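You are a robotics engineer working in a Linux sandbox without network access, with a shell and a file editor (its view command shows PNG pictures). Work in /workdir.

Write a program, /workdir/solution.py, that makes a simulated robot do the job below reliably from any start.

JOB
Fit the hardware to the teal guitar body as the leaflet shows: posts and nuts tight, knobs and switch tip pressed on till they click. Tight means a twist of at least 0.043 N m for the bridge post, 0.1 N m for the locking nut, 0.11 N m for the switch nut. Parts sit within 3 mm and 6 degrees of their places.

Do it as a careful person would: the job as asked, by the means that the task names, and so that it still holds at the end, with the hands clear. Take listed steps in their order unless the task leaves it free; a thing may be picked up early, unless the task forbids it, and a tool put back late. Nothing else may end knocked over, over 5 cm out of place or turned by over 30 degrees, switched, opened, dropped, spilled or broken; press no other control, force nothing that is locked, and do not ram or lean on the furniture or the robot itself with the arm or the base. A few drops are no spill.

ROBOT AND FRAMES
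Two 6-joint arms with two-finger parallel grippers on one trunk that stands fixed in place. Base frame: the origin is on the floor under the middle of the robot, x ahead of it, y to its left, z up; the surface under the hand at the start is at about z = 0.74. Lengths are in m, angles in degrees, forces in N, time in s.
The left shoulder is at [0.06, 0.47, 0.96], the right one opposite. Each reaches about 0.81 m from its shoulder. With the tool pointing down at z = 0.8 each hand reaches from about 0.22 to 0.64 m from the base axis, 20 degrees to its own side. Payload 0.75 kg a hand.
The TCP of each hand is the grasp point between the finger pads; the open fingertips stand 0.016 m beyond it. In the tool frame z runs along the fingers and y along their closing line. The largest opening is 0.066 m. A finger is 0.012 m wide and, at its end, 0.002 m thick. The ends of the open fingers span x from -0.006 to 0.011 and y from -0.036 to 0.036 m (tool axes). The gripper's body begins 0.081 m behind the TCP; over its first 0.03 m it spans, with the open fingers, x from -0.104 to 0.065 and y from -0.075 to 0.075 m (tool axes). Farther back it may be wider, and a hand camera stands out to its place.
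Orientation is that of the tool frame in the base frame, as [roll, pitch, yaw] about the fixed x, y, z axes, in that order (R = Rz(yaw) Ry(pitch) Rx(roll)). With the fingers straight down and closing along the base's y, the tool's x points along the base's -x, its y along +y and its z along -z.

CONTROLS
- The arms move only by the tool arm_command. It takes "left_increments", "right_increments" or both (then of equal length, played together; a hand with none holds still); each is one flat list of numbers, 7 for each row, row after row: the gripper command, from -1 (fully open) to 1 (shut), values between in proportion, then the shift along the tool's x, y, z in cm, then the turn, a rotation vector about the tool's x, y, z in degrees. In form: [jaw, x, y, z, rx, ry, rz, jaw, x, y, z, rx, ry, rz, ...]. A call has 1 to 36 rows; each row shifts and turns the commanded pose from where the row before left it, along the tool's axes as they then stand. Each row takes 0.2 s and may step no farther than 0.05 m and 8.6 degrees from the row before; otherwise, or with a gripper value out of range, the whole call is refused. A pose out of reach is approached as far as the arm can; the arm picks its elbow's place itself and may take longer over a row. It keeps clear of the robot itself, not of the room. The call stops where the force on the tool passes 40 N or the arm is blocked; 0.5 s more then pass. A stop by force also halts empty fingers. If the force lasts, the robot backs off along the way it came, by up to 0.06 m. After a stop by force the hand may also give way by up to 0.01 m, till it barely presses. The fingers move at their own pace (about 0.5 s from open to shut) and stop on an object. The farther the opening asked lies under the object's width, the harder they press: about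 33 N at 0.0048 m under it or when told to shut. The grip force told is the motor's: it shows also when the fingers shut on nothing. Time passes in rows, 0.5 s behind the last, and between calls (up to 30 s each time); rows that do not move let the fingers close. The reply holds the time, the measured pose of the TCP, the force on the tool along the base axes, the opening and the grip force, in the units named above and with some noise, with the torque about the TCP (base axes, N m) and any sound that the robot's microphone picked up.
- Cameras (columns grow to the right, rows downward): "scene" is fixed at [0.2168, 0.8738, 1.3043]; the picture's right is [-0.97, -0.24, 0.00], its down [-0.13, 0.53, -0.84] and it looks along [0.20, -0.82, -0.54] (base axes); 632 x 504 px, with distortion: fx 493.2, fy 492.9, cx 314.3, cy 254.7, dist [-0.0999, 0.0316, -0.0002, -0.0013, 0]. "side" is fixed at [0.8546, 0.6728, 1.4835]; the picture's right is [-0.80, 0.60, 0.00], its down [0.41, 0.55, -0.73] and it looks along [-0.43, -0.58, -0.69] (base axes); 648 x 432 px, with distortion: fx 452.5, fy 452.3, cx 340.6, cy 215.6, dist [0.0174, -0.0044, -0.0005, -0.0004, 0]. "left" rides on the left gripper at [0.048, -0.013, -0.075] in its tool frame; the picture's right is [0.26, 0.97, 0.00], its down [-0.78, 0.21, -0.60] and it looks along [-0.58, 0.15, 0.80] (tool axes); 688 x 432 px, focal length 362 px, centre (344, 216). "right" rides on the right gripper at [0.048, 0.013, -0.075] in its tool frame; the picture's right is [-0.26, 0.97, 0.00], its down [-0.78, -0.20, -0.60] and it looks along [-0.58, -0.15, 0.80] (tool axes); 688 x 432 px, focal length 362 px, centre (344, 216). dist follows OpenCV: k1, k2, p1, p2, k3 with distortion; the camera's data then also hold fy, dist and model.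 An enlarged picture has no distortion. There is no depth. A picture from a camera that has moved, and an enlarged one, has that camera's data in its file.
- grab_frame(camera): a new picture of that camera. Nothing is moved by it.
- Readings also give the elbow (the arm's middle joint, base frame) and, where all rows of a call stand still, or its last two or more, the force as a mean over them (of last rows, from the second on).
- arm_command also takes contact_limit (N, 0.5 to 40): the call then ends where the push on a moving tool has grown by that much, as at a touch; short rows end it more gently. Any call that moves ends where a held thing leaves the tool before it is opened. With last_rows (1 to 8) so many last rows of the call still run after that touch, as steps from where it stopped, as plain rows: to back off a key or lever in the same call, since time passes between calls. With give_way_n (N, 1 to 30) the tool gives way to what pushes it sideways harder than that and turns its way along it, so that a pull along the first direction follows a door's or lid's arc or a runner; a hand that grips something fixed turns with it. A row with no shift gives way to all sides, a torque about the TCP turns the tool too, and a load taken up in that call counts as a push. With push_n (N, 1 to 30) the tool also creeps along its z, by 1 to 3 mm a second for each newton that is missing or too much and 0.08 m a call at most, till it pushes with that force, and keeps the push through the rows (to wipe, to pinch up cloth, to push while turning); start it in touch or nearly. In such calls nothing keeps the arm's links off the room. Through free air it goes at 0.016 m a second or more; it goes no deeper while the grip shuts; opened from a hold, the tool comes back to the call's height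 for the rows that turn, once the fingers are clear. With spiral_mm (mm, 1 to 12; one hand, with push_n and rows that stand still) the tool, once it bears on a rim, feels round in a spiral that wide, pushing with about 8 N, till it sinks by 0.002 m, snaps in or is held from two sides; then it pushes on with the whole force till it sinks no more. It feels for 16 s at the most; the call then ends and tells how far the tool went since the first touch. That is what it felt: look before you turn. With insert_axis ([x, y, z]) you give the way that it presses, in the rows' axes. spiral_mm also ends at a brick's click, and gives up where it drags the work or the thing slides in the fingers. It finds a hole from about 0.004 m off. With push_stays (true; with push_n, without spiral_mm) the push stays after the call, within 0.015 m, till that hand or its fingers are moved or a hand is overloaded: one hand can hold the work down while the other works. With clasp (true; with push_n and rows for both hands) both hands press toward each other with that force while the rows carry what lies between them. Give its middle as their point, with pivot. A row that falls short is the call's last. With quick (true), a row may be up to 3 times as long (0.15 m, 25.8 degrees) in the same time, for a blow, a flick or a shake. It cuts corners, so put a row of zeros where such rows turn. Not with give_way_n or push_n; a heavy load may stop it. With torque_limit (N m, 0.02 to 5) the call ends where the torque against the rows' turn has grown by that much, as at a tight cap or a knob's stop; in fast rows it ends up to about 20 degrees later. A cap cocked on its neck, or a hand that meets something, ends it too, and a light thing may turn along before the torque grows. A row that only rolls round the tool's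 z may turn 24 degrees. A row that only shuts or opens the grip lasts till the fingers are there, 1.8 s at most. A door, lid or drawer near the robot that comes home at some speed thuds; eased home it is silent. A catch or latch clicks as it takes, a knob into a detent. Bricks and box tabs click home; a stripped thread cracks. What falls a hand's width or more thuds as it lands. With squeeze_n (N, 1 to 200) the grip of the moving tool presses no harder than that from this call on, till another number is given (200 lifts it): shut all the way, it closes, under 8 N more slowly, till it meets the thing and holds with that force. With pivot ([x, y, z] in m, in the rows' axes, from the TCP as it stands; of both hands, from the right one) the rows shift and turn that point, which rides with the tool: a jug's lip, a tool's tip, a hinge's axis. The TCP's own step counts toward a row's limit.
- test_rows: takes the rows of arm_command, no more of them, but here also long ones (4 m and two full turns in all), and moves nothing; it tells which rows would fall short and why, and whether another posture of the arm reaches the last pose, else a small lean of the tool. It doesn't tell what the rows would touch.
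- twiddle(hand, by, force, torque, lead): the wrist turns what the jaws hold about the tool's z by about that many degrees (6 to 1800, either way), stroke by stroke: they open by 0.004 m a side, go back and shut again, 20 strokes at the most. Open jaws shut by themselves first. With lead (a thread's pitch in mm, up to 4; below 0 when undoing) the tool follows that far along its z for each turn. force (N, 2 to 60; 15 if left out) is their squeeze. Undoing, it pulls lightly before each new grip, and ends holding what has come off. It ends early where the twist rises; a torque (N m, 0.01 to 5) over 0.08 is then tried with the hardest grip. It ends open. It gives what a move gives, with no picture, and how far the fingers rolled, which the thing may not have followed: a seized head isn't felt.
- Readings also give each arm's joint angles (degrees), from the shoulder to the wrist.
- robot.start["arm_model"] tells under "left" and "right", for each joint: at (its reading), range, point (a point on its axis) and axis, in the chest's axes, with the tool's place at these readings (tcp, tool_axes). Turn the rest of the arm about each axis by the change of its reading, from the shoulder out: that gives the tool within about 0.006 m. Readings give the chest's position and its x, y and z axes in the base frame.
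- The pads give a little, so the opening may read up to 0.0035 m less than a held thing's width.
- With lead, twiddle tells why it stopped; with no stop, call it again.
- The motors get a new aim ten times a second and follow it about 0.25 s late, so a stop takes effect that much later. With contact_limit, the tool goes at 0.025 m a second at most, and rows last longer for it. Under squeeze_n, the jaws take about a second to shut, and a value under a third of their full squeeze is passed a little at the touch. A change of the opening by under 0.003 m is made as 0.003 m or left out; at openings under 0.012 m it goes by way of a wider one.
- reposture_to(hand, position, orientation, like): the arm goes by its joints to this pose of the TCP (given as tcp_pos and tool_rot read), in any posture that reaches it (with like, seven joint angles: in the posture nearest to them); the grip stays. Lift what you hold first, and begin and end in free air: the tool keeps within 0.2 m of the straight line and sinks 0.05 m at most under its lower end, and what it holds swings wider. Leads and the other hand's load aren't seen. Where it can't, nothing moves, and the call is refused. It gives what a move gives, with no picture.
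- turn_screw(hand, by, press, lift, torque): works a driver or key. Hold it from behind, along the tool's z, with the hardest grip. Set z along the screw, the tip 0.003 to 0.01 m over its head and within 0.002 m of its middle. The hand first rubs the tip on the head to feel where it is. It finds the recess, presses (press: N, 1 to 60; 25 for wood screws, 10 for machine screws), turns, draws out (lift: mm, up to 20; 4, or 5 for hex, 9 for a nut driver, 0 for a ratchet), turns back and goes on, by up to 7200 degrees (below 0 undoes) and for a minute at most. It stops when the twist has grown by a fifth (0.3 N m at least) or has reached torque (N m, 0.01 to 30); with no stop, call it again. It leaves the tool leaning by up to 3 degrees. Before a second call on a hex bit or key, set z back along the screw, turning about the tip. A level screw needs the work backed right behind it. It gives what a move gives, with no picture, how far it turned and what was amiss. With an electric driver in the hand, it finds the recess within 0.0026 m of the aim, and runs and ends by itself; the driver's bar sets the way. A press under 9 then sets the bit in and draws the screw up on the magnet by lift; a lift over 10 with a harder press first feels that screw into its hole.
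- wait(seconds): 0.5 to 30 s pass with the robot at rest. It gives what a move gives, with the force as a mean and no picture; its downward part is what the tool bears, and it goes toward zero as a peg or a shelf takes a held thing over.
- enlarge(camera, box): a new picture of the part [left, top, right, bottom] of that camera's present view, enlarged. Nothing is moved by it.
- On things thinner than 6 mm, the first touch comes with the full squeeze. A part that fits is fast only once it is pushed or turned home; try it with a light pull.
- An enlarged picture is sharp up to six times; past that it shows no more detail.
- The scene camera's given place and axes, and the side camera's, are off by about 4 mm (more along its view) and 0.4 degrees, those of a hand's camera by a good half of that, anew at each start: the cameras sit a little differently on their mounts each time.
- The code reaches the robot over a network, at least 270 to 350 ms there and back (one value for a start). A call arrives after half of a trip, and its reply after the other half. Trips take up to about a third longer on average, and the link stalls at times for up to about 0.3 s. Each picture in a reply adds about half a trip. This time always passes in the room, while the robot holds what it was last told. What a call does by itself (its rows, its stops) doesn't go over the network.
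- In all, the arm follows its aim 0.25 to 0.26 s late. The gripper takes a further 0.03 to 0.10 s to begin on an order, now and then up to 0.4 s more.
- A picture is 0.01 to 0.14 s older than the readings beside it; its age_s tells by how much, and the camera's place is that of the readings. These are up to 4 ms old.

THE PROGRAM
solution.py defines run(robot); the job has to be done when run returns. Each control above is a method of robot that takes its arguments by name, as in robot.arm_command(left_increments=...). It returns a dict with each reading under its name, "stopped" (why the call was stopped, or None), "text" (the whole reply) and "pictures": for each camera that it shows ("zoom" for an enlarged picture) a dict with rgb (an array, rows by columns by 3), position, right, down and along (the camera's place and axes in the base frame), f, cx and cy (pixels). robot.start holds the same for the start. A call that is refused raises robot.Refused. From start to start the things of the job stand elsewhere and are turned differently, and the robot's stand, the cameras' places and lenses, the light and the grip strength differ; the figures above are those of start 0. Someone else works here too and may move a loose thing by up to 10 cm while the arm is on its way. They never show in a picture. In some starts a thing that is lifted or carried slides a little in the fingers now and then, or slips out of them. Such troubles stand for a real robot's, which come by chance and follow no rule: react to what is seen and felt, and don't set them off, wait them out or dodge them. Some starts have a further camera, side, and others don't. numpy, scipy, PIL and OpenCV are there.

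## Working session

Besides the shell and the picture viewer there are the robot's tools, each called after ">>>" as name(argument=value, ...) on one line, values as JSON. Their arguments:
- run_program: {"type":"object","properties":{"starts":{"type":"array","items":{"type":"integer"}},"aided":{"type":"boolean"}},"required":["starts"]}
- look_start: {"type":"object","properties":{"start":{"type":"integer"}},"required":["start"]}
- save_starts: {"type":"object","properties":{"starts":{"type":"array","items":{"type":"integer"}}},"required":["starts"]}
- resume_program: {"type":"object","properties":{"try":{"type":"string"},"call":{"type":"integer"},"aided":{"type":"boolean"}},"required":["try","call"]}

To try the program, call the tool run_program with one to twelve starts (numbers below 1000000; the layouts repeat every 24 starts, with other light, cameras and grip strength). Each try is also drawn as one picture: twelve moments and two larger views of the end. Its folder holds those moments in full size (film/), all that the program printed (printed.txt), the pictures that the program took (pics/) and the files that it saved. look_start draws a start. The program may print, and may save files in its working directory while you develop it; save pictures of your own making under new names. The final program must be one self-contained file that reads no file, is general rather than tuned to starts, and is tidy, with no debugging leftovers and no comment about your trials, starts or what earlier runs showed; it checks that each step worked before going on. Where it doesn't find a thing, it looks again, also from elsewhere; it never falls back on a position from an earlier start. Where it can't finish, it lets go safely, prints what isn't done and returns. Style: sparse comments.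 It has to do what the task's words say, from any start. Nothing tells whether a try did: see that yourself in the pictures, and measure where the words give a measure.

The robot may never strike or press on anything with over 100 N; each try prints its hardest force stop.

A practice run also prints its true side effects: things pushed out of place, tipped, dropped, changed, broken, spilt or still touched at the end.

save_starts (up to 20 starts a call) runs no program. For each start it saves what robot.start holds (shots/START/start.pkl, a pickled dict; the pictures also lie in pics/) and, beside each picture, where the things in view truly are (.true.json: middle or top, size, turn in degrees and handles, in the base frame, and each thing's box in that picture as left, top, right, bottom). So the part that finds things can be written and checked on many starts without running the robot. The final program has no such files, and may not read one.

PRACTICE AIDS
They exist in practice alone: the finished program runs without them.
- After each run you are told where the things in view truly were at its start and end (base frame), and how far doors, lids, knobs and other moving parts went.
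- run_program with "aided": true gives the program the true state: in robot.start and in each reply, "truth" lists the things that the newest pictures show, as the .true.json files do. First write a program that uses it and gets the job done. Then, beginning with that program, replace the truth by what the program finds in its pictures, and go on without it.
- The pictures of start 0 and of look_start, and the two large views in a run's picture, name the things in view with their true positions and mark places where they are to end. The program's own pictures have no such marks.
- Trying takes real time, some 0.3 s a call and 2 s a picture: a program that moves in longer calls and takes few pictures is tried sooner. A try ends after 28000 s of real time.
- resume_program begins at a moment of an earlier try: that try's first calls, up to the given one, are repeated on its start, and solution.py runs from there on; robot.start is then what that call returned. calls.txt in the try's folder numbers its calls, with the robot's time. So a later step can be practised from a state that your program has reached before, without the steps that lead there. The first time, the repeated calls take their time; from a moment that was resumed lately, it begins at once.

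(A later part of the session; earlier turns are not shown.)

```bash
cd /workdir && cat > dev/lg.sh <<'E'
#!/bin/bash
# lg.sh RUN from to  (call numbers)
awk -v a=$2 -v b=$3 '{n=substr($1,2)+0} n>=a && n<=b' /workdir/runs/$1/out.txt | grep -v "${4:-nudge\|revolve\|travel\|let_go\| sink\| put \| pick \|set_down\|set_yaw}" | sed 's/ turn \[[^]]*\] F/ F/; s/ lead \[.*//; s/  */ /g; s/tilt /t/g; s/yaw /y/g' | cut -c1-200
E
chmod +x dev/lg.sh; dev/lg.sh 027_start16 897 1440
```

```text
[897 1768s] spot 0s (P[414.8 -30.3 796.7] t0.0 y-89.8, 0.8298) s124 was P[414. -31.2 796.8] t0.0 y-89.8
[897 1768s] fit_part 41s 
[897 1768s] ===== WASHERS
[897 1768s] plan_take 0s (left, P[485.8 312.8 757.5] t0.0 y-15.0, P[ 3.3 0. 16.5] t180.0 y180.0, 0.034) switch washer
[900 1777s] spot 0s (P[485.9 312.7 757.7] t0.0 y-15.0, 0.7345) s125 was P[485.8 312.8 757.5] t0.0 y-15.0
[904 1784s] home 4s miss [0.1 0.07 0.09]
[907 1787s] check_load 0s 0.7747 s126 grip [-1.9 0.4 -2.88] axis [ 0.01 -0. -1. ] q[19. 33. 93. 2. 54. 4.] open 31.8 sq 12
[907 1787s] plan_place 0s 
[915 1803s] lay_down 16s 
[921 1817s] confirm 14s 
[921 1817s] search 14s 
[921 1817s] plan_take 0s (left, P[399.9 347.9 750.1] t0.2 y2.4, P[ 3.3 0. 16.5] t180.0 y180.0, 0.034) switch washer
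[923 1825s] spot 0s (P[400. 347.8 750.1] t0.2 y2.5, 0.77) s130 was P[399.9 347.9 750.1] t0.2 y2.4
[926 1830s] home 3s miss [ 1.08 -0.22 0.08]
[927 1831s] bear 2.0 got [-0.51 0.05 -1.02] z 749.1 F [-4.2 2.1 6.1]
[930 1835s] check_load 0s 0.7466 s131 grip [-1.27 0.44 -0.75] axis [-0. -0. -1.] q[ 19. 21. 117. 1. 42. 22.] open 33.3 sq 10
[930 1835s] plan_place 0s Place(P[332. 0. 739.8] t0.0 y0.0) 
[931 1843s] aim_by 8s [0. 0. 0.] s131
[932 1843s] check_load 0s 0.7447 s132 grip [-1.39 0.4 -0.6 ] axis [-0. -0. -1.] q[60. 51. 66. 2. 63. 75.] open 33.3 sq 10
[939 1853s] home 8s miss [ 0.64 -1.54 1.06]
[945 1860s] spot 0s (P[329.8 0.7 739.6] t0.0 y15.0, 0.6928) s133 was P[332. 0. 739.8] t0.0 y15.0
[945 1860s] plan_take 0s (right, P[329.8 0.7 739.6] t0.0 y45.0, P[ 1.8 0. 17.5] t165.0 y180.0, 0.034) switch washer
[948 1873s] spot 0s (P[329.7 1.1 739.6] t0.0 y44.9, 0.826) s134 was P[329.8 0.7 739.6] t0.0 y45.0
[951 1878s] home 3s miss [ 0.02 -1.29 0.03]
[952 1879s] bear 2.0 got [ 0.02 0.42 -0.05] z 740.3 F [-1.3 -2.1 10.7]
[955 1883s] check_load 0s 0.6884 s135 grip [-0.22 -0.08 -1.27] axis [-0.28 0. -0.96] q[ 63. 42. 81. -11. 41. 23.] open 31.8 sq 11
[955 1883s] plan_place 0s 
[962 1900s] lay_down 17s 
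[968 1915s] confirm 14s 
[968 1915s] search 14s 
[968 1915s] plan_take 0s (right, P[ 379.4 -184.2 739.9] t0.3 y108.9, P[ 1.8 0. 17.5] t165.0 y180.0, 0.034) switch washer
[970 1921s] spot 0s (P[ 379.6 -184. 740. ] t0.3 y108.7, 0.859) s139 was P[ 379.4 -184.2 739.9] t0.3 y108.9
[973 1926s] home 3s miss [ 0.73 0.31 -0.2 ]
[974 1927s] bear 2.0 got [ 1.79 0.52 -0.16] z 740.9 F [ 2.8 1.6 -1.9]
[977 1931s] check_load 0s 0.8772 s140 grip [ 0.32 -0.56 -0.12] axis [-0.23 -0.01 -0.97] q[ 37. 29. 105. 16. 41. -86.] open 31.8 sq 11
[977 1931s] plan_place 0s Place(P[ 564. -133.1 788.8] t0.0 y0.2) 
[979 1938s] aim_by 7s [-0.28 -0.56 0. ] s141
[980 1938s] check_load 0s 0.8017 s142 grip [ 0.61 -0.49 -0.29] axis [-0.23 -0.01 -0.97] q[36. 55. 45. -6. 66. 7.] open 31.8 sq 12
[983 1944s] home 3s miss [ 0.06 0.27 -0.08]
[993 1957s] home 13s miss [ 0.11 -0.24 -0.18]
[999 1965s] settle 0s 0.0003291 
[1003 1970s] spot 0s (P[ 564.4 -133.4 789.5] t0.0 y30.0, 0.7054) s143 was P[ 563.7 -133.7 788.8] t0.0 y30.0
[1003 1970s] fit_part 202s 
[1003 1970s] ===== SWITCH_NUTS
[1003 1970s] plan_take 0s (left, P[543.8 312.2 757.5] t0.0 y-15.0, P[ 3.3 0. 18.6] t180.0 y180.0, 0.019) switch nut
[1006 1982s] spot 0s (P[543.9 313. 757.3] t0.0 y-15.0, 0.77) s144 was P[543.8 312.2 757.5] t0.0 y-15.0
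[1010 1988s] home 4s miss [0.2 0.44 0.22]
[1013 1991s] check_load 0s 0.7173 s145 grip [-0.19 0.44 2.13] axis [-0.02 0. -1. ] q[17. 41. 77. 2. 61. 3.] open 17.4 sq 24
[1013 1991s] plan_place 0s Place(P[332. 0. 739.8] t0.0 y0.0) 
[1014 1999s] aim_by 8s [0. 0. 0.] s145
[1015 1999s] check_load 0s 0.6905 s146 grip [-0.2 0.45 2.16] axis [-0.02 -0. -1. ] q[61. 50. 67. 2. 61. 2.] open 17.4 sq 24
[1020 2007s] home 5s miss [-0.14 -0.01 -0.97]
[1024 2013s] spot 0s (P[332.5 1.5 739.6] t0.0 y-59.9, 0.6919) s147 was P[332. 0. 739.8] t0.0 y-60.0
[1024 2013s] plan_take 0s (right, P[332.5 1.5 739.6] t0.0 y60.0, P[ 1.8 0. 19.6] t165.0 y180.0, 0.019) switch nut
[1027 2024s] spot 0s (P[332.1 1.6 739.5] t0.0 y60.0, 0.7305) s148 was P[332.5 1.5 739.6] t0.0 y60.0
[1033 2033s] home 7s miss [0.77 0.9 0.75]
[1036 2036s] check_load 0s 0.7492 s149 grip [ 1.63 -0.55 1.4 ] axis [-0.27 0. -0.96] q[62. 41. 82. -5. 39. 3.] open 17.8 sq 25
[1036 2036s] plan_place 0s Place(P[ 564. -133.1 790.6] t0.0 y0.2) 
[1038 2041s] aim_by 5s [-0.2 0.09 0. ] s150
[1039 2041s] check_load 0s 0.7809 s151 grip [ 1.69 -0.53 1.4 ] axis [-0.27 0. -0.96] q[ 31. 53. 49. 10. 69. -62.] open 17.8 sq 24
[1042 2046s] home 3s miss [0.27 0.88 1.35]
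[1044 2049s] home 3s miss [ 0.36 1.02 -1.25]
[1045 2050s] bear 2.0 got [-0.89 -0.23 -2. ] z 797.4 F [-7.8 -4. 0.9]
[1046 2051s] bear 2.0 got [-0. 0.02 0.03] z 797.4 F [ 7.9 4.9 -1. ]
[1047 2053s] bear 4.5 got [ 0.25 -0. -0.07] z 797.3 F [7.5 5. 1.8]
[1047 2053s] settle 4s 0.002614 
[1049 2059s] bear -3.0 got [-0.65 -0.28 0.14] z 799.0 F [-1. -3.8 -9.4]
[1050 2060s] start_thread 7s 135 
[1052 2064s] best_stroke 0s (right, P[ 0. 1.4 20.9] t165.0 y-90.0, 120) 
[1064 2085s] home 14s miss [0.41 0.49 1.28]
[1077 2109s] home 11s miss [-0.2 0.27 -0.06]
[1089 2131s] home 9s miss [-0.91 -0.11 -0.76]
[1096 2146s] home 3s miss [-0.87 -0.48 -0.62]
[1108 2168s] home 9s miss [-0.3 -0.73 -0.04]
[1116 2184s] home 4s miss [ 0.5 -0.6 0.3]
[1122 2198s] home 1s miss [ 0.18 0.29 -0.64]
[1130 2214s] home 4s miss [-0.94 -0.01 -0.38]
[1140 2234s] home 6s miss [-0.17 0.32 -0.72]
[1147 2249s] home 3s miss [-0.15 -0.08 1.15]
[1161 2273s] home 12s miss [1.75 0.71 1.03]
[1171 2292s] home 7s miss [-0.39 -0.33 0.59]
[1178 2308s] home 3s miss [0.37 0.11 1.28]
[1190 2329s] home 9s miss [0.95 0.06 0.61]
[1202 2351s] home 10s miss [-0.8 0.17 -0.94]
[1212 2370s] home 2s miss [-0.19 -0.59 -0.67]
[1224 2391s] home 4s miss [-0.67 0.02 0.14]
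[1242 2420s] home 12s miss [0.38 0.25 1.13]
[1250 2431s] spot 0s (P[ 564.2 -134.7 790.8] t0.0 y-0.0, 0.5664) s152 was P[ 563.8 -133. 790.6] t0.0 y0.0
[1250 2431s] screw 368s 
[1250 2431s] fit_part 462s 
[1250 2431s] ===== KNOBS
[1250 2431s] plan_take 0s (left, P[433. 392.9 750.1] t0.2 y-9.5, P[ 3.3 0. 18.4] t180.0 y180.0, 0.0248) knob
[1253 2439s] spot 0s (P[433.6 393.7 750.2] t0.2 y-9.5, 0.8419) s153 was P[433. 392.9 750.1] t0.2 y-9.5
[1257 2446s] home 5s miss [ 0.11 -0.2 -0.53]
[1260 2449s] check_load 0s 0.7108 s154 grip [0.13 0.4 2.56] axis [-0.02 0. -1. ] q[ 11. 22. 113. 2. 44. 2.] open 23.3 sq 24
[1260 2449s] plan_place 0s Place(P[413. 201.4 791.8] t0.0 y0.2) 
[1262 2453s] aim_by 4s [1.97 0.06 0. ] s155
[1263 2453s] check_load 0s 0.7368 s156 grip [0.15 0.41 2.64] axis [-0.02 0. -1. ] q[37. 29. 93. 1. 57. 8.] open 23.3 sq 24
[1266 2458s] home 3s miss [-0.05 -0.06 -0.52]
[1269 2462s] settle 0s 8.135e-05 
[1270 2464s] bear 6.0 got [ 0.49 -0.43 -0.58] z 792.8 F [ 2. -1. 14.3]
[1271 2465s] >> arm_command heard: snap
[1271 2465s] bear 8.5 got [ 0.29 0.23 -1.01] z 791.8 F [-4.3 3.7 13.9]
[1272 2466s] press 4s True 
[1275 2470s] spot 0s (P[414.8 201.4 792.2] t0.0 y-30.0, 0.8386) s157 was P[415. 201.5 791.8] t0.0 y-30.0
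[1275 2470s] fit_part 38s 
[1275 2470s] ===== KNOBS
[1275 2470s] plan_take 0s (left, P[588.9 306.9 749.3] t0.1 y-18.2, P[ 3.3 0. 18.4] t180.0 y180.0, 0.0248) knob
[1277 2474s] spot 0s (P[589. 307.5 749.4] t0.1 y-18.3, 0.8573) s158 was P[588.9 306.9 749.3] t0.1 y-18.2
[1286 2487s] home 11s miss [ 0.12 -0.7 -0.02]
[1289 2490s] check_load 0s 0.7128 s159 grip [-0.14 0.37 1.16] axis [-0. 0.01 -1. ] q[16. 52. 58. 2. 71. -1.] open 24.1 sq 24
[1289 2490s] plan_place 0s Place(P[377.1 163.3 791.8] t0.0 y0.2) 
[1291 2495s] aim_by 4s [1.6 0.09 0. ] s160
[1292 2495s] check_load 0s 0.7999 s161 grip [-0.1 0.39 1.2 ] axis [-0. 0.01 -1. ] q[43. 30. 92. 1. 58. -0.] open 24.1 sq 24
[1295 2500s] home 3s miss [-0.03 -0.22 1.16]
[1298 2504s] settle 0s 0.0001792 
[1299 2505s] bear 6.0 got [ 0.19 -0.01 -0.53] z 793.0 F [-0.9 0.7 12.3]
[1300 2506s] >> arm_command heard: snap
[1300 2506s] bear 8.5 got [ 0.09 -0.76 -1.17] z 791.8 F [ 0.5 -0.4 14.4]
[1301 2508s] press 4s True 
[1304 2512s] spot 0s (P[378.9 163.3 792.1] t0.0 y-44.9, 0.8623) s162 was P[378.7 163.4 791.8] t0.0 y-45.0
[1304 2512s] fit_part 42s 
[1304 2512s] ===== KNOBS
[1304 2512s] plan_take 0s (left, P[599.3 357.8 749.3] t0.2 y-16.5, P[ 3.3 0. 18.4] t180.0 y180.0, 0.0248) knob
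[1306 2517s] spot 0s (P[599.5 358.5 749.3] t0.2 y-16.7, 0.8773) s163 was P[599.3 357.8 749.3] t0.2 y-16.5
[1311 2525s] home 6s miss [ 1.52 -1.29 1.39]
[1314 2529s] check_load 0s 0.6418 s164 grip [-2.07 0.37 0.4 ] axis [-0.01 0.01 -1. ] q[11. 51. 60. 2. 69. -5.] open 24.1 sq 24
[1314 2529s] plan_place 0s Place(P[369.3 112.3 791.8] t0.0 y0.2) 
[1316 2534s] aim_by 5s [1.46 0.14 0. ] s165
[1317 2534s] check_load 0s 0.7434 s166 grip [-2.05 0.36 0.38] axis [-0.01 0.01 -1. ] q[49. 35. 84. 1. 61. 5.] open 24.1 sq 25
[1323 2543s] home 6s miss [ 0.18 -0.06 1.96]
[1326 2547s] settle 0s 0.0003404 
[1327 2548s] bear 6.0 got [ 0.38 -0.24 -0.65] z 793.0 F [ 1. -0.6 12. ]
[1328 2549s] bear 8.5 got [ 0.18 -0.25 0.05] z 793.1 F [-2.3 2.7 12. ]
[1329 2551s] >> arm_command heard: snap
[1329 2551s] bear 11.0 got [ 0.08 0.41 -1.32] z 791.7 F [-0.1 -0.7 16.4]
[1330 2552s] press 5s True 
[1333 2557s] spot 0s (P[370.7 112.6 792.1] t0.0 y-45.0, 0.8609) s167 was P[370.7 112.4 791.8] t0.0 y-45.0
[1333 2557s] fit_part 45s 
[1333 2557s] ===== KNOBS
[1333 2557s] plan_take 0s (left, P[303.9 390.9 740.3] t0.8 y-8.2, P[ 5. 0. 17.9] t172.5 y180.0, 0.0248) knob
[1335 2562s] spot 0s (P[304.2 391. 740.5] t0.8 y-9.6, 0.7418) s168 was P[303.9 390.9 740.3] t0.8 y-8.2
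[1340 2570s] home 6s miss [-0.34 0.24 -0.07]
[1343 2574s] check_load 0s 0.7352 s169 grip [-0.16 0.41 1.77] axis [ 0.14 0. -0.99] q[ 16. 13. 134. 3. 41. 5.] open 23.7 sq 24
[1343 2574s] plan_place 0s Place(P[389.4 64.4 791.8] t0.0 y0.2) 
[1345 2579s] aim_by 5s [1.24 0.14 0. ] s170
[1346 2579s] check_load 0s 0.7975 s171 grip [-0.14 0.42 1.88] axis [ 0.14 -0. -0.99] q[50. 52. 51. 2. 85. 4.] open 23.7 sq 24
[1354 2590s] home 9s miss [-0.11 0.09 -0.95]
[1358 2596s] settle 0s -8.133e-06 
[1359 2597s] bear 6.0 got [ 0.16 -0.03 -0.42] z 792.9 F [ 2.8 -3.1 10.9]
[1360 2598s] >> arm_command heard: snap
[1360 2598s] bear 8.5 got [ 0.5 -0.25 -1.41] z 791.5 F [ 1.8 -2.2 15.1]
[1361 2599s] press 4s True 
[1364 2604s] spot 0s (P[391. 64.3 792.1] t0.0 y-45.1, 0.8575) s172 was P[390.6 64.5 791.8] t0.0 y-45.0
[1364 2604s] fit_part 48s 
[1364 2604s] ===== TIPS
[1364 2604s] plan_take 0s (left, P[674.9 289.8 744.4] t89.4 y-169.8, P[15.5 0. 8. ] t97.5 y180.0, 0.0094) switch tip
[1366 2613s] spot 0s (P[674.4 290.2 744.4] t89.4 y-169.8, 0.7204) s173 was P[674.9 289.8 744.4] t89.4 y-169.8
[1371 2621s] home 6s miss [ 0.06 -0.46 0.65]
[1374 2624s] check_load 0s 0.7074 s174 grip [-10.31 0.31 -0.52] axis [ 0.98 -0. -0.17] q[ 15. 58. 49. 3. 56. -68.] open 8.1 sq 24
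[1374 2624s] plan_place 0s Place(P[460. 191.7 793.7] t90.0 y90.0) 
[1375 2631s] aim_by 7s [0. 0. 0.] s174
[1376 2631s] check_load 0s 0.7426 s175 grip [-10.36 0.36 -0.33] axis [ 0.98 -0. -0.18] q[ 30. 32. 92. 13. 52. -66.] open 8.1 sq 24
[1378 2635s] home 1s miss [ 0.79 -1.78 0.26]
[1384 2642s] spot 0s (P[459.5 192.7 793.5] t90.0 y-25.6, 0.737) s176 was P[460. 191.7 793.7] t90.0 y-26.6
[1384 2642s] plan_take 0s (left, P[459.5 192.7 793.5] t90.0 y90.9, P[-9.6 0. 20.8] t135.0 y180.0, 0.0094) switch tip
[1386 2653s] spot 0s (P[459.5 192.8 793.5] t90.0 y91.0, 0.6638) s177 was P[459.5 192.7 793.5] t90.0 y90.9
[1390 2659s] home 4s miss [ 0.51 1.76 -0.1 ]
[1393 2663s] check_load 0s 0.6078 s178 grip [3.36 0.21 3.82] axis [-0.69 0. -0.73] q[ 16. 30. 106. 64. 49. 61.] open 8.1 sq 24
[1393 2663s] plan_place 0s Place(P[328. 0. 739.8] t0.0 y0.0) 
[1394 2672s] aim_by 9s [0. 0. 0.] s178
[1395 2672s] check_load 0s 0.8268 s179 grip [2.19 0.26 3.47] axis [-0.66 0. -0.75] q[ 68. 39. 103. -86. 25. 118.] open 8.1 sq 24
[1397 2675s] home 1s miss [-0.54 -0.4 1.04]
[1404 2684s] spot 0s (P[329.4 -1.9 739.9] t0.0 y-30.0, 0.8193) s180 was P[328. 0. 739.8] t0.0 y-30.0
[1404 2684s] plan_take 0s (right, P[329.4 -1.9 739.9] t0.0 y60.0, P[-0.2 0. 20.1] t165.0 y180.0, 0.0094) switch tip
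[1407 2696s] spot 0s (P[329.6 -2.7 739.9] t0.0 y60.0, 0.8662) s181 was P[329.4 -1.9 739.9] t0.0 y60.0
[1417 2711s] home 13s miss [1.58 1.48 1.23]
[1420 2714s] check_load 0s 0.6773 s182 grip [-1.63 -0.28 1.97] axis [-0.24 -0. -0.97] q[62. 40. 84. -5. 39. 3.] open 8.1 sq 24
[1420 2714s] plan_place 0s Place(P[ 564. -133.1 801.8] t0.0 y0.2) 
[1422 2718s] aim_by 5s [ 0.11 -1.2 0. ] s183
[1423 2718s] check_load 0s 0.6923 s184 grip [-1.63 -0.31 1.87] axis [-0.23 -0. -0.97] q[36. 49. 56. -6. 60. 7.] open 8.1 sq 24
[1426 2724s] home 3s miss [-0.29 -0.09 -0.31]
[1431 2730s] settle 0s 0.0004359 
[1432 2731s] >> arm_command heard: snap
[1432 2731s] bear 6.0 got [-0.55 -0.41 -4.24] z 802.3 F [0.9 0.1 6.2]
[1433 2732s] press 2s True 
[1436 2737s] spot 0s (P[ 564.2 -134.3 801.8] t0.0 y30.1, 0.6895) s185 was P[ 564.1 -134.3 801.8] t0.0 y30.0
[1436 2737s] fit_part 132s 
```

```bash
cd /workdir && dev/lg.sh 027_start9 705 886; dev/lg.sh 027_start9 1022 1065;  dev/lg.sh 027_start9 1150 1175 xxxx
```

```text
[705 1427s] spot 0s (P[486. -14.5 777.6] t0.0 y0.3, 0.6381) s77 was P[487.3 -14.7 778.3] t0.0 y0.3
[705 1427s] fit_part 51s 
[705 1427s] ===== RINGS
[705 1427s] plan_take 0s (right, P[ 417.4 -419.4 739.2] t0.0 y153.3, P[39.9 -2.4 19.8] t172.5 y90.0, 0.0092) pickup ring
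[707 1436s] spot 0s (P[ 416.8 -418.9 739.9] t0.0 y153.3, 0.6339) s78 was P[ 417.4 -419.4 739.2] t0.0 y153.3
[711 1443s] home 5s miss [0.5 0.01 0.79]
[714 1446s] check_load 0s 0.6574 s79 grip [ -4.17 -40. 2.56] axis [ 0.13 -0. -0.99] q[ 15. 19. 122. -7. 42. -40.] open 7.8 sq 33
[714 1446s] plan_place 0s 
[721 1459s] lay_down 12s 
[721 1459s] confirm 0s 
[737 1489s] hunt 0s 
[737 1489s] search 31s 
[737 1489s] plan_take 0s (right, P[ 421.1 -422.3 739.4] t0.0 y149.8, P[39.9 -2.4 19.8] t172.5 y90.0, 0.0092) pickup ring
[739 1502s] spot 0s (P[ 420.8 -422. 740. ] t0.0 y149.6, 0.661) s88 was P[ 421.1 -422.3 739.4] t0.0 y149.8
[743 1509s] home 4s miss [-0.27 -0.23 -0.23]
[746 1513s] check_load 0s 0.6286 s89 grip [ -2.97 -39.98 3.54] axis [ 0.13 -0. -0.99] q[ 14. 20. 120. -7. 44. -39.] open 7.8 sq 33
[746 1513s] plan_place 0s 
[751 1522s] lay_down 10s 
[751 1522s] confirm 0s 
[767 1553s] hunt 0s 
[767 1553s] search 31s 
[767 1553s] plan_take 0s (right, P[ 426.2 -425.8 739.3] t0.0 y146.7, P[ 3.3 0. 19.6] t180.0 y180.0, 0.046) pickup ring
[769 1563s] spot 0s (P[ 425.3 -425.7 739. ] t0.0 y146.7, 0.7676) s98 was P[ 426.2 -425.8 739.3] t0.0 y146.7
[775 1572s] home 7s miss [-0.63 -0.73 0.38]
[778 1576s] check_load 0s 0.5713 s99 grip [-0.93 -0.32 2.13] axis [ 0.01 0.01 -1. ] q[ 7. 22. 117. 1. 41. -139.] open 44.3 sq 33
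[778 1576s] plan_place 0s 
[784 1587s] lay_down 11s 
[790 1602s] confirm 15s 
[804 1634s] hunt 0s 
[804 1634s] search 46s 
[804 1634s] plan_take 0s (right, P[ 430.1 -428.4 739. ] t0.0 y145.8, P[39.9 -2.4 19.8] t172.5 y90.0, 0.0092) pickup ring
[806 1648s] spot 0s (P[ 429.4 -428. 738.8] t0.0 y145.8, 0.5941) s110 was P[ 430.1 -428.4 739. ] t0.0 y145.8
[810 1654s] home 4s miss [0.23 0.15 0.37]
[813 1658s] check_load 0s 0.6519 s111 grip [ -4.23 -40.02 1.24] axis [ 0.13 -0. -0.99] q[ 13. 21. 118. -6. 45. -36.] open 7.8 sq 33
[813 1658s] plan_place 0s Place(P[ 340. -140. 740.3] t0.0 y90.0) 
[814 1663s] aim_by 6s [0. 0. 0.] s111
[815 1663s] check_load 0s 0.6575 s112 grip [ -4.25 -40. 1.21] axis [ 0.13 -0. -0.99] q[ 50. 25. 114. -9. 36. -122.] open 7.8 sq 33
[818 1669s] home 3s miss [0.68 0.77 0.61]
[836 1692s] spot 0s (P[ 340.5 -139.5 740.1] t0.0 y-89.4, 0.6523) s113 was P[ 340. -140. 740.3] t0.0 y-90.0
[836 1692s] plan_take 0s (left, P[ 340.5 -139.5 740.1] t0.0 y90.6, P[ 0.1 0. 18.3] t150.0 y180.0, 0.046) pickup ring
[839 1704s] spot 0s (P[ 340.3 -138.6 738.8] t0.0 y90.8, 0.5155) s114 was P[ 340.5 -139.5 740.1] t0.0 y90.6
[842 1709s] home 3s miss [ 1.06 -1.03 -0.24]
[845 1713s] check_load 0s 0.5429 s115 grip [-10.86 -0.14 -0.09] axis [ 0.5 0. -0.87] q[ 61. 62. 46. 18. 45. 146.] open 44.1 sq 33
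[845 1713s] plan_place 0s Place(P[ 340. -140. 740.3] t0.0 y90.0) 
[846 1718s] aim_by 4s [0. 0. 0.] s115
[847 1718s] check_load 0s 0.533 s116 grip [-10.9 -0.16 -0.13] axis [ 0.49 0. -0.87] q[ 62. 62. 47. 19. 44. 145.] open 44.1 sq 33
[852 1726s] home 5s miss [-0.67 0.82 -1.49]
[856 1730s] spot 0s (P[ 343.6 -144.8 739.4] t0.0 y90.6, 0.3779) s117 was P[ 340. -140. 740.3] t0.0 y90.0
[856 1730s] plan_take 0s (left, P[ 343.6 -144.8 739.4] t0.0 y90.6, P[22.1 0. 19.7] t157.5 y180.0, 0.046) pickup ring
[858 1734s] spot 0s (P[ 343.4 -144.7 738.6] t0.0 y90.9, 0.5754) s118 was P[ 343.6 -144.8 739.4] t0.0 y90.6
[861 1740s] home 3s miss [0.11 0.92 0.51]
[864 1743s] check_load 0s 0.6147 s119 grip [10.64 -0.02 8.08] axis [ 0.38 -0.01 -0.92] q[ 62. 64. 38. 12. 56. 151.] open 44.3 sq 33
[864 1743s] plan_place 0s Place(P[484.7 83.7 789. ] t0.0 y0.8) 
[867 1755s] aim_by 11s [ 0.23 -0.02 0. ] s120
[868 1755s] check_load 0s 0.5261 s121 grip [10.44 0.06 8.15] axis [ 0.38 -0.01 -0.92] q[ 46. 50. 59. -19. 57. -122.] open 44.3 sq 33
[875 1768s] home 4s miss [-0.17 -0.1 0.61]
[881 1776s] bear 2.0 got [-0.1 -0.23 -0.55] z 789.9 F [-3.4 4.3 3.8]
[882 1777s] bear 4.5 got [ 0.34 -0.17 -0.69] z 789.2 F [ 0.5 0.1 10.2]
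[882 1777s] settle 2s 0.0002207 
[886 1782s] spot 0s (P[485.2 83.5 788.9] t0.0 y-179.2, 0.7641) s122 was P[484.9 83.7 789. ] t0.0 y-179.2
[886 1782s] fit_part 355s 
[886 1782s] ===== RINGS
[886 1782s] plan_take 0s (right, P[ 437.7 -195.9 739.5] t0.0 y-36.6, P[ 9.5 0. 18.4] t157.5 y180.0, 0.046) pickup ring
[1022 2032s] spot 0s (P[564.2 -78.8 789.7] t0.0 y30.0, 0.7048) s147 was P[563.6 -78.4 789.3] t0.0 y30.0
[1022 2032s] fit_part 146s 
[1022 2032s] ===== SWITCH_NUTS
[1022 2032s] plan_take 0s (left, P[538.1 366.5 758.3] t0.0 y-15.0, P[ 3.3 0. 18.6] t180.0 y180.0, 0.019) switch nut
[1025 2043s] spot 0s (P[537.8 366.1 758.3] t0.0 y-15.0, 0.7362) s148 was P[538.1 366.5 758.3] t0.0 y-15.0
[1035 2058s] home 12s miss [ 2.14 -0.38 1.53]
[1038 2061s] check_load 0s 0.6789 s149 grip [-2.44 -0.03 1.16] axis [ 0. 0. -1.] q[12. 37. 83. 0. 57. -0.] open 17.2 sq 33
[1038 2061s] plan_place 0s Place(P[332. 4. 740.3] t0.0 y0.0) 
[1039 2070s] aim_by 9s [0. 0. 0.] s149
[1040 2070s] check_load 0s 0.6559 s150 grip [-2.38 -0.03 1.07] axis [ 0. 0. -1.] q[61. 51. 65. 1. 62. 34.] open 17.2 sq 32
[1042 2074s] home TROUBLE something is in the way
[1044 2077s] recover 4s 
[1044 2077s] plan_place 0s Place(P[332. 4. 740.3] t0.0 y0.0) 
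[1045 2088s] aim_by 10s [0. 0. 0.] s150
[1046 2088s] check_load 0s 0.676 s151 grip [-2.34 -0.05 0.96] axis [ 0. 0. -1.] q[61. 50. 67. 1. 61. 33.] open 17.2 sq 33
[1049 2093s] home 3s miss [-0.55 0.01 -0.17]
[1053 2098s] spot 0s (P[331.8 2.5 740. ] t0.0 y-30.1, 0.6555) s152 was P[332. 4. 740.3] t0.0 y-30.0
[1053 2098s] plan_take 0s (right, P[331.8 2.5 740. ] t0.0 y15.0, P[-0.4 0. 19.7] t157.5 y180.0, 0.019) switch nut
[1056 2112s] spot 0s (P[332. 2. 739.9] t0.0 y15.0, 0.7207) s153 was P[331.8 2.5 740. ] t0.0 y15.0
[1062 2121s] home 7s miss [ 0.26 -0.38 -0.44]
[1065 2125s] check_load 0s 0.82 s154 grip [ 4.09 -0.18 2.61] axis [-0.38 0. -0.92] q[ 66. 42. 83. -25. 43. 70.] open 17.4 sq 33
[1065 2125s] plan_place 0s Place(P[563.6 -80.1 791.1] t0.0 y0.3) 
[1150 2285s] nudge [-1.35 2.38 -3.04] got [-0.76 1.04 -4.51] strain [-0.74 0.89 -0.03] F [4.5 3. 0.5]
[1151 2287s] nudge [-0.6 1.34 1.43] got [-1.69 0.61 -2.23] strain [-0.44 0.48 0.06] F [5. 4.1 0.6]
[1152 2288s] nudge [1.09 0.73 3.66] got [1.04 0.72 4.27] strain [-0.36 0.41 0.17] F [-7.1 -4.1 0.2]
[1152 2288s] home 4s miss [ 0.05 0.01 -0.61]
[1154 2293s] revolve 8..100 lag [ 0.44 -0.16 -1.83 -0.24 0.52 0.14] tq 0.070 [-5.8 -5.7 -0.3] open 17.2 sq 33 at [ 2.19 -0.74 8.21]
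[1155 2294s] revolve 105..105 lag [ 0.42 -0.65 -0.83 -0.25 -0.33 0.3 ] tq 0.080 [-5.3 -6.1 0.9] open 17.2 sq 33 at [ 2.13 -1.07 8.24]
[1158 2301s] nudge [-1.95 1.52 -4.98] got [-0.86 3.21 -0.7 ] strain [-1.15 -0.51 -7.32] F [-5. -2.6 0.5]
[1158 2301s] home TROUBLE something is in the way
[1158 2301s] screw TROUBLE something is in the way
[1160 2305s] recover 4s 
[1160 2305s] best_stroke 0s (right, P[ 0. -0.9 20.9] t157.5 y-90.0, 105) 
[1161 2307s] travel 2s right q[ 31. 63. 31. 21. 74. -61.] open 33.2 sq 0
[1162 2308s] nudge [-1.26 0.4 -7. ] got [ -2.37 -1.36 -12.42] strain [-0.36 1.23 1.17] F [ 9. 5. -2.]
[1163 2310s] nudge [ 1.11 1.77 -4.47] got [ 1.89 1.4 -2.67] strain [-0.85 0.95 -1.05] F [5.1 2. 1.3]
[1164 2312s] nudge [-0.78 0.37 -6.34] got [-0.52 0.51 -6.31] strain [-0.33 0.08 -0.62] F [3.9 3.1 0.9]
[1165 2313s] nudge [-0.25 -0.14 -2.38] got [-0.72 -0.59 -5.87] strain [-0. 0. 0.] F [4.7 3.2 0.2]
[1166 2314s] nudge [0.47 0.45 3.49] got [0.25 0.13 1.89] strain [-0.02 0.83 1.37] F [-5.3 -3.2 0.4]
[1167 2316s] nudge [0.22 0.32 1.6 ] got [-0.26 0.06 0.47] strain [0.38 0.31 1.39] F [-5.4 -3.6 -0.2]
[1167 2316s] home 9s miss [0.48 0.26 1.13]
[1169 2321s] revolve 8..100 lag [ 0.34 -0.61 -1.29 -0.17 0.07 0.14] tq 0.030 [-6.7 -6.6 0.5] open 17.0 sq 33 at [ 2.62 -1.25 9. ]
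[1170 2322s] revolve 105..105 lag [ 0.3 -0.95 -0.67 -0.04 -0.31 0.17] tq 0.000 [0.8 1.6 6. ] open 17.0 sq 34 at [ 2.79 -1.43 8.83]
[1173 2329s] nudge [-1.35 0.91 -4.71] got [-2.72 0.31 -6.48] strain [-0.26 0.47 0.19] F [ 7.4 3.2 -1.1]
[1174 2330s] nudge [1.37 0.6 0.05] got [-0.57 -0.09 -3.38] strain [-0.29 0.55 0.23] F [ 5.7 3.5 -0.6]
[1175 2332s] nudge [1.93 0.7 3.44] got [2.87 2.36 8.91] strain [-0.48 -0.18 -2.82] F [-7.8 -4.2 0.7]
```

```bash
cd /workdir && dev/lg.sh 027_start16 280 283 xxx; dev/lg.sh 027_start16 708 709 xxx;  dev/lg.sh 027_start9 1041 1042 xxx; cat dev/off.py; cat dev/devrun.py; cat dev/ov.py
```

```text
[280 546s] set_down 43s 
[280 546s] best_stroke 0s (left, P[ 0. 3.3 24.4] t180.0 y-90.0, 300) 
[282 556s] travel 9s left q[ 44. 49. 55. 2. 77. 135.] open 29.2 sq 0
[283 558s] nudge [-2.07 0.98 -7. ] got [ 0.36 -0.51 -3. ] strain [-5.61 3.96 -9.79] F [1. 0.2 0.7]
[283 558s] home TROUBLE something is in the way
[283 558s] screw TROUBLE something is in the way
[708 1448s] set_y4s miss [-0.7 2.48 2.13] turn [-0.09 -0.25 -0.04]
[709 1449s] nudge [-0.62 2.45 -4.19] got [ 1.1 -1.2 -0.31] strain [-3.15 4.85 -7.71] F [ 3.3 -2.5 1.1]
[709 1449s] home TROUBLE something is in the way
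[709 1449s] put TROUBLE something is in the way
[709 1449s] set_down TROUBLE something is in the way
[1041 2072s] set_y2s miss [-2.2 1.94 1.55] turn [-0.05 -0.04 -1.08]
[1042 2074s] nudge [-2.18 1.94 -4.48] got [ 1.27 -2.13 -0.18] strain [-3.72 4.66 -6.12] F [ 2.4 -2.7 0.6]
[1042 2074s] home TROUBLE something is in the way
[1042 2074s] put TROUBLE something is in the way
[1042 2074s] set_down TROUBLE something is in the way
import sys,pickle,glob,cv2,time,numpy as np
np.set_printoptions(precision=2,suppress=True,linewidth=200)
for f in sorted(glob.glob('/workdir/src/p*.py')): exec(compile(open(f).read(),f,'exec'))
class Fake: pass
def fakebot(n):
    r=Fake(); r.start=pickle.load(open(f'/workdir/shots/{n}/start.pkl','rb')); return Bot(r)
def shots(run,only=None):
    out=[]
    for i,s in enumerate(pickle.load(open(run+'/shots.pkl','rb'))):
        if only and not any(o in s['name'] for o in only): continue
        f=glob.glob('%s/s%03d_*'%(run,i))[0]
        p=Picture(cv2.imread(f)[:,:,::-1].copy(),s['f'],s['c'],Pose(s['p'],s['R'])); p.i=i
        p.__dict__.update({k:v for k,v in s.items() if k not in('p','R','tool')})
        if 'tool' in s:
            p.tool=Pose(*s['tool']); p.fingers=s.get('fingers') or [(p.pose.inv@p.tool)@c for c in finger_hulls(p.opening)]
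        out.append(p)
    return out
def draw(pic,shape=None,pose=None,im=None,col=(0,255,0),step=.6e-3,text=None):
    if im is None: im=np.ascontiguousarray(pic.rgb[:,:,::-1]).astype(np.uint8)
    if shape is not None:
        for u in outline_in(pic,shape,pose,step)[1]:
            if abs(u).max()<3000: cv2.circle(im,(int(u[0]*16),int(u[1]*16)),14,col,-1,cv2.LINE_AA,4)
    if text: cv2.putText(im,text,(125,20),0,.6,(0,255,255),2)
    return im
def grid(ims,cols,s=1,crop=0,out='/workdir/pics/t.png'):
    ims=[i[:,crop:i.shape[1]-crop] for i in ims]
    if s!=1: ims=[cv2.resize(i,None,fx=s,fy=s,interpolation=cv2.INTER_AREA) for i in ims]
    h=max(i.shape[0] for i in ims); w=max(i.shape[1] for i in ims)
    ims=[np.pad(i,((0,h-i.shape[0]),(0,w-i.shape[1]),(0,0))) for i in ims]
    while len(ims)%cols: ims.append(ims[0]*0)
    cv2.imwrite(out,np.vstack([np.hstack(ims[i:i+cols]) for i in range(0,len(ims),cols)]))
def rect(pic,O,a,b,ea,eb,k=16,step=2):
    xs=np.arange(-ea,ea,1/k); ys=np.arange(eb[1],eb[0],-1/k)
    P=O+xs[None,:,None]*a/1000+ys[:,None,None]*b/1000
    im=cv2.remap(pic.rgb[:,:,::-1],pic.project(P).astype(np.float32),None,cv2.INTER_LINEAR); g=im.copy()
    for x in range(-int(ea//step)*step,int(ea)+1,step):
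        u=int((x+ea)*k); cv2.line(g,(u,0),(u,len(ys)),(0,255,0) if x%(5*step) else (0,0,255)); cv2.putText(im,str(x),(u-5,10),0,.33,(255,255,0))
    for y in range(-int(-eb[0]//step)*step,int(eb[1])+1,step):
        v=int((eb[1]-y)*k); cv2.line(g,(0,v),(len(xs),v),(0,255,0) if y%(5*step) else (0,0,255)); cv2.putText(im,str(y),(0,v+3),0,.33,(255,255,0))
    im=cv2.addWeighted(im,.8,g,.2,0); cv2.putText(im,getattr(pic,'name',''),(30,len(ys)-5),0,.5,(0,255,255)); return im
def tri(pics,uvs):
    A=np.zeros((3,3));b=np.zeros(3)
    for p,uv in zip(pics,uvs):
        d=unit(p.ray(uv)); M=np.eye(3)-np.outer(d,d); A+=M;b+=M@p.pose.p
    return np.linalg.solve(A,b)
def side(pic,O,ea=12,eb=(-6,20),**k):
    d=unit((O-pic.pose.p)*[1,1,0]); return rect(pic,np.array(O),np.cross(d,UP),UP,ea,eb,**k)
def survey_of(run,n=None,only=['wide']):
    n=int(run.split('start')[-1]) if n is None else n
    b=fakebot(n%24); P=shots(run,only)
    for p in P: p.arm=b.left if p.side=='left' else b.right; p.arm.place_picture(p)
    return b,P
def calibrated(run):
    b,P=survey_of(run)
    for a,c in zip(b.arms,pickle.load(open(run+'/cal.pkl','rb'))[0]): a.offset,a.mount=c[:6],c[6:]
    for p in P: p.arm.place_picture(p)
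    return b,P
def mosaic(P,z,cell=.001,slant=45,**k):
    ch=Chart(z,cell,**k); A=np.array([np.where(ch.shown(p,slant)[...,None]>0,ch.warp(p,p.rgb),np.nan) for p in P],np.float16)
    import warnings; warnings.simplefilter('ignore')
    out=np.zeros(A.shape[1:],np.uint8)
    for i in range(0,len(out),50): out[i:i+50]=np.nan_to_num(np.nanmedian(A[:,i:i+50].astype(np.float32),0))
    return ch,out
def topview(ch,im,step=.05):
    im=np.ascontiguousarray(im[::-1,::-1,::-1]); H,W=im.shape[:2]
    for x in np.arange(.0,1,step):
        r=int(H-1-(x-ch.low[0])/ch.cell); cv2.line(im,(0,r),(12,r),(0,255,0)); cv2.putText(im,'%.2f'%x,(14,r+4),0,.4,(0,255,0))
    for y in np.arange(-.8,.8,step):
        c=int(W-1-(y-ch.low[1])/ch.cell); cv2.line(im,(c,0),(c,12),(0,255,0)); cv2.putText(im,'%.2f'%y,(c-14,24),0,.35,(0,255,0))
    return im
import json
def truth(n):
    T={}
    for f in glob.glob('/workdir/shots/%d/pics/*.true.json'%(n%24)):
        for t in json.load(open(f))['things']: T[t['name'],tuple(t['centre'])]=t
    return list(T.values())
def known(n):
    run='runs/013_start%d'%n; b,P=calibrated(run); c=pickle.load(open(run+'/cal.pkl','rb')); return b,P,Pose(*c[1]),Pose(*c[2])
def surveyed(run,only=None):
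    n=int(run.split('start')[-1]); b=fakebot(n%24); c=pickle.load(open(run+'/cal.pkl','rb'))
    for a,v in zip(b.arms,c[0]): a.offset,a.mount=v[:6],v[6:]
    P=shots(run,only)
    for p in P: p.arm=b.left if p.side=='left' else b.right; p.arm.place_picture(p)
    return b,P,Pose(*c[1]),Pose(*c[2]),c
def finely(run,use=None):
    b,P,G,M,c=surveyed(run); S=[];Q=[]
    for p in P:
        if p.name.startswith('mark') and int(p.name[4:])<17:
            k=int(p.name[4:]); t=int(k>=13); s=sighting(p,*(FIXTURES+MAT_MARKS)[k],(G,M)[t])
            if s: S.append((t,*s)); Q.append(p)
    (G,M),miss=calibrate_finely(b.arms,Q,S,(G,M),c[3]); print('miss',miss/MM,len(S))
    for p in P: p.arm.place_picture(p)
    return b,P,G,M,c,S,Q
def plan_view(P,pose,z,x=(-200,200),y=(-280,200),k=2,n=5):
    xs=np.arange(*x,1/k); ys=np.arange(y[1],y[0],-1/k); X=pose@(np.dstack([*np.meshgrid(xs,ys),np.full((len(ys),len(xs)),z)])*MM)
    A=[];W=[]
    for p in P:
        uv=p.project(X).astype(np.float32); ok=cv2.remap(p.free(),uv,None,cv2.INTER_NEAREST)>0
        if ok.any(): A.append(cv2.remap(p.rgb[:,:,::-1],uv,None,cv2.INTER_LINEAR)); W.append((ok*unit(p.pose.p-X)[...,2]).astype(np.float32))
    A=np.array(A); o=np.argsort(-np.array(W),0)[:n]
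    im=np.median(np.take_along_axis(A,o[...,None],0),0); im=np.uint8(np.clip(255*(im/255)**.6,0,255)).copy()
    for v in range(x[0],x[1],20): u=int((v-x[0])*k); cv2.line(im,(u,0),(u,8),(0,255,0)); cv2.putText(im,str(v),(u-12,20),0,.33,(0,255,0))
    for v in range(y[0],y[1],20): u=int((y[1]-v)*k); cv2.line(im,(0,u),(8,u),(0,255,0)); cv2.putText(im,str(v),(10,u+4),0,.33,(0,255,0))
    return im
KINDS={k.name:k for k in (POSTS,SPACERS,NUTS,KNOBS,TIPS,WASHERS,SWITCH_NUTS,TAILPIECES,BRIDGES,PICKUPS,RINGS,GUARDS)}
exec(open('/workdir/dev/state.py').read())

# ---- dev harness
import pickle, time, traceback
np.set_printoptions(precision=2, suppress=True, linewidth=200)
CAL = {18: ([0.23,0.35,-0.19,0.05,0.00,-2.76,1.92,-0.90,0.45,-0.06,-0.17,0.08],[0.26,0.06,0.08,-1.54,0.74,0.15,5.41,1.06,-2.84,0.08,0.02,0.01])}
OUT = open('out.txt', 'w')
SHOTS, LOG = [], []
NOW = [0., 0]
def say(*a):
    print('[%d %.0fs]' % (NOW[1], NOW[0]), *a, file=OUT, flush=True)
def setcal(b, n):
    for arm, c in zip(b.arms, CAL[n]):
        arm.offset = rad(c[:6]); arm.mount = np.r_[np.array(c[6:9]) / 1000, rad(c[9:])]
def keep(name, pic, **kw):
    cv2.imwrite('s%03d_%s.jpg' % (len(SHOTS), name), pic.rgb[:, :, ::-1], [cv2.IMWRITE_JPEG_QUALITY, 97])
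    SHOTS.append(dict(name=name, p=pic.pose.p, R=pic.pose.R, f=pic.f, c=pic.c, q=pic.q, side=pic.arm.side, opening=pic.opening, tool=(pic.tool.p, pic.tool.R), call=NOW[1], fingers=pic.fingers, **kw))
    return pic
_call = Bot.call
def call(self, name, **kw):
    aims = [a.aim.copy() for a in self.arms]
    r = _call(self, name, **kw)
    NOW[1] += 1
    NOW[0] = r.get('clock', NOW[0])
    LOG.append(dict(name=name, kw=kw, r={k: v for k, v in r.items() if k not in ('pictures',)}, aims=aims, qs=[a.q.copy() for a in self.arms], n=NOW[1]))
    extra = [l for l in r.get('text', '').split('\n') if l and not l.startswith(('clock', 'left_', 'right_', 'chest', 'truth')) and 'joints allow' not in l]
    if extra and name not in ('enlarge', 'grab_frame'): say('   >>', name, ' | '.join(extra)[:400])
    return r
Bot.call = call
def dump():
    pickle.dump(LOG, open('log.pkl', 'wb')); pickle.dump(SHOTS, open('shots.pkl', 'wb'))
def run(robot):
    try:
        main(robot)
    except Exception:
        say(traceback.format_exc())
    finally:
        dump()
# ov.py RUN cols scale idx...   (idx 'n' raw with r suffix)
exec(open('/workdir/dev/off.py').read())
def shape_of(n): return Above(shape_of(n[0]),n[1]) if isinstance(n,tuple) else globals()[n]
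def load_shot(run,i):
    s=pickle.load(open(run+'/shots.pkl','rb'))[i]; f=glob.glob('%s/s%03d_*'%(run,i))[0]
    p=Picture(cv2.imread(f)[:,:,::-1].copy(),s['f'],s['c'],Pose(s['p'],s['R'])); p.__dict__.update({k:v for k,v in s.items() if k not in('p','R','tool')}); p.tool=Pose(*s['tool']); return p
if __name__=='__main__':
    run='/workdir/runs/'+sys.argv[1]; ims=[]
    for a in sys.argv[4:]:
        i=int(a.rstrip('r')); p=load_shot(run,i); im=draw(p); im=np.uint8(255*(im/255)**.7); t=''
        if p.__dict__.get('fits') and not a.endswith('r'):
            f=max(p.fits,key=lambda f:f[3]); t='%.2f %.2f'%(f[3],f[4])
            if f[0]: draw(p,shape_of(f[0]),Pose(f[1],f[2]),im,step=1.2e-3)
            cs,_=cv2.findContours(p.free(),cv2.RETR_LIST,cv2.CHAIN_APPROX_SIMPLE); cv2.drawContours(im,cs,-1,(255,0,255),1)
        cv2.putText(im,'%d %s %s'%(i,p.name,t),(5,20),0,.7,(0,255,255),2); ims.append(im)
    grid(ims,int(sys.argv[2]),float(sys.argv[3]))
```

```bash
cd /workdir && cat /tmp/l.py; cp /tmp/l.py dev/l.py; python dev/l.py 027_start16 left 281-287; python dev/l.py 027_start16 left 707-712;  python dev/l.py 027_start9 left 1040-1044; python dev/l.py 027_start9 right 1156-1161
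```

```text
import pickle,sys,numpy as np
np.set_printoptions(precision=2,suppress=True,linewidth=220)
L=pickle.load(open('/workdir/runs/%s/log.pkl'%sys.argv[1],'rb'))
side=sys.argv[2]; a=int(side=='right')
for rng in sys.argv[3:]:
    lo,hi=map(int,rng.split('-'))
    for e in L[lo-1:hi]:
        r=e['r']
        if side+'_tcp_pos' not in r: print(e['n'],e['name']); continue
        rows=e['kw'].get(side+'_increments')
        print(e['n'],e['name'],len(rows)//7 if rows else '','p',np.array(r[side+'_tcp_pos'])*1000,'q',np.degrees(e['qs'][a]),'lead',np.degrees(e['aims'][a]-e['qs'][a]),'F',r.get(side+'_contact_force'))
    print()
281 arm_command 36 p [456.   82.  844.3] q [ 43.79  48.41  55.2    1.81  76.71 134.93] lead [ 0.3  -1.39  1.3  -0.06 -0.95  0.17] F [-1.4, 1.6, 1.5]
282 arm_command 1 p [455.9  82.1 843. ] q [ 43.8   48.54  55.2    1.78  76.68 134.93] lead [ 0.29 -1.52  1.3  -0.03 -0.92  0.16] F [-2.2, 2.0, 0.8]
283 arm_command 4 p [456.2  81.7 840. ] q [ 43.79  48.53  55.81   1.83  75.7  134.96] lead [ 0.36 -1.64  2.05 -0.07 -1.18  0.16] F [1.0, 0.2, 0.7]
284 reposture_to  p [455.6  81.8 839.3] q [ 43.81  48.6   55.84   1.87  75.75 135.02] lead [-0.02 -1.44 -0.4  -0.04 -0.34 -0.06] F [-0.7, 0.9, -0.8]
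285 arm_command 9 p [454.8  82.3 870.4] q [ 43.81  46.57  53.61   1.9   80.05 135.03] lead [-0.02 -2.09 -1.37 -0.07  0.17 -0.07] F [-0.9, 0.3, -2.3]
286 arm_command 3 p [454.4  83.4 846. ] q [ 43.81  47.49  56.62   1.79  75.91 134.63] lead [ 0.   -0.43 -0.07  0.04 -0.23 -0.2 ] F [1.0, -0.6, 1.7]
287 arm_command 4 p [453.3  84.2 837. ] q [ 43.81  48.39  56.68   1.82  75.69 134.62] lead [ 0.31 -0.63 -0.52  0.   -0.34  0.12] F [-3.7, 3.8, 0.8]

707 enlarge
708 arm_command 7 p [493.7  77.5 833.1] q [43.22 52.91 48.91 -3.27 73.59 45.14] lead [-0.34 -1.54  0.66  0.02 -1.06 -0.36] F [-6.2, 4.4, -0.4]
709 arm_command 3 p [494.8  76.4 832.8] q [43.21 52.92 48.98 -3.22 73.07 45.12] lead [-0.44 -1.88  1.42 -0.02 -1.04 -0.43] F [3.3, -2.5, 1.1]
710 reposture_to  p [495.5  75.4 832. ] q [43.22 52.94 49.12 -3.19 72.52 45.12] lead [-0.05 -1.63 -0.48 -0.09  0.05 -0.02] F [4.6, -3.9, -0.6]
711 arm_command 9 p [494.1  76.5 861.6] q [43.19 51.1  46.89 -2.99 76.89 44.58] lead [-0.02 -2.32 -1.31 -0.18 -0.02 -0.23] F [0.5, 0.1, -3.4]
712 arm_command 4 p [461.   57.8 837.6] q [46.99 49.92 53.81 -3.62 71.8  48.82] lead [ 0.04 -2.43  0.06 -0.26 -0.28  0.47] F [6.3, -6.9, -1.7]

1040 enlarge
1041 arm_command 4 p [336.1  -4.3 765.8] q [59.58 52.38 63.42  0.68 62.79 32.68] lead [-0.15 -1.26  0.29  0.11 -0.75 -1.3 ] F [-3.7, 5.3, 1.9]
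1042 arm_command 3 p [337.3  -6.3 765.7] q [59.58 52.4  63.42  0.67 62.12 32.68] lead [ 0.36 -1.45  1.27  0.09 -0.89 -0.78] F [2.4, -2.7, 0.6]
1043 reposture_to  p [337.1  -7.4 764.9] q [59.64 52.44 63.51  0.72 61.7  32.7 ] lead [-0.02 -1.6  -0.43 -0.05  0.12 -0.22] F [1.1, -0.9, -1.0]
1044 arm_command 9 p [336.9  -6.2 796.5] q [59.65 49.17 63.39  0.54 65.16 32.41] lead [-0.03 -2.19 -1.06  0.13  0.04  0.07] F [-1.0, 0.2, -3.0]

1156 arm_command 1 p [565.  -79.  814.5] q [ 43.2   64.38  32.51 -18.71  71.42  63.5 ] lead [ 0.23 -0.73 -1.04 -0.28  0.23  0.31] F [4.0, 2.1, 1.3]
1157 arm_command 17 p [569.8 -83.9 824.9] q [ 31.12  63.33  33.06  20.68  71.54 -61.6 ] lead [-0.13 -0.58 -0.47  0.45 -0.56 -0.66] F [-7.3, -4.5, 0.6]
1158 arm_command 3 p [569.1 -80.6 824.2] q [ 31.4   63.71  32.48  20.7   71.56 -61.58] lead [ 0.34 -1.36  1.16  0.34 -1.44 -0.18] F [-5.0, -2.6, 0.5]
1159 reposture_to  p [568.7 -80.1 825.3] q [ 31.47  63.73  32.22  20.64  71.81 -61.59] lead [-0.02 -1.7  -0.22  0.07 -0.49 -0.09] F [-4.2, -2.6, -0.4]
1160 arm_command 9 p [568.8 -79.7 858.1] q [ 31.46  62.8   27.81  20.24  76.81 -60.08] lead [-0.01 -2.66 -0.28 -0.2  -0.42  0.46] F [0.0, -0.2, -2.0]
1161 arm_command 3 p [569.1 -82.7 841.7] q [ 31.22  62.54  31.43  20.52  73.79 -60.87] lead [-0.22 -2.37  0.54  0.38 -0.69 -0.49] F [5.8, 3.9, 0.1]
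```

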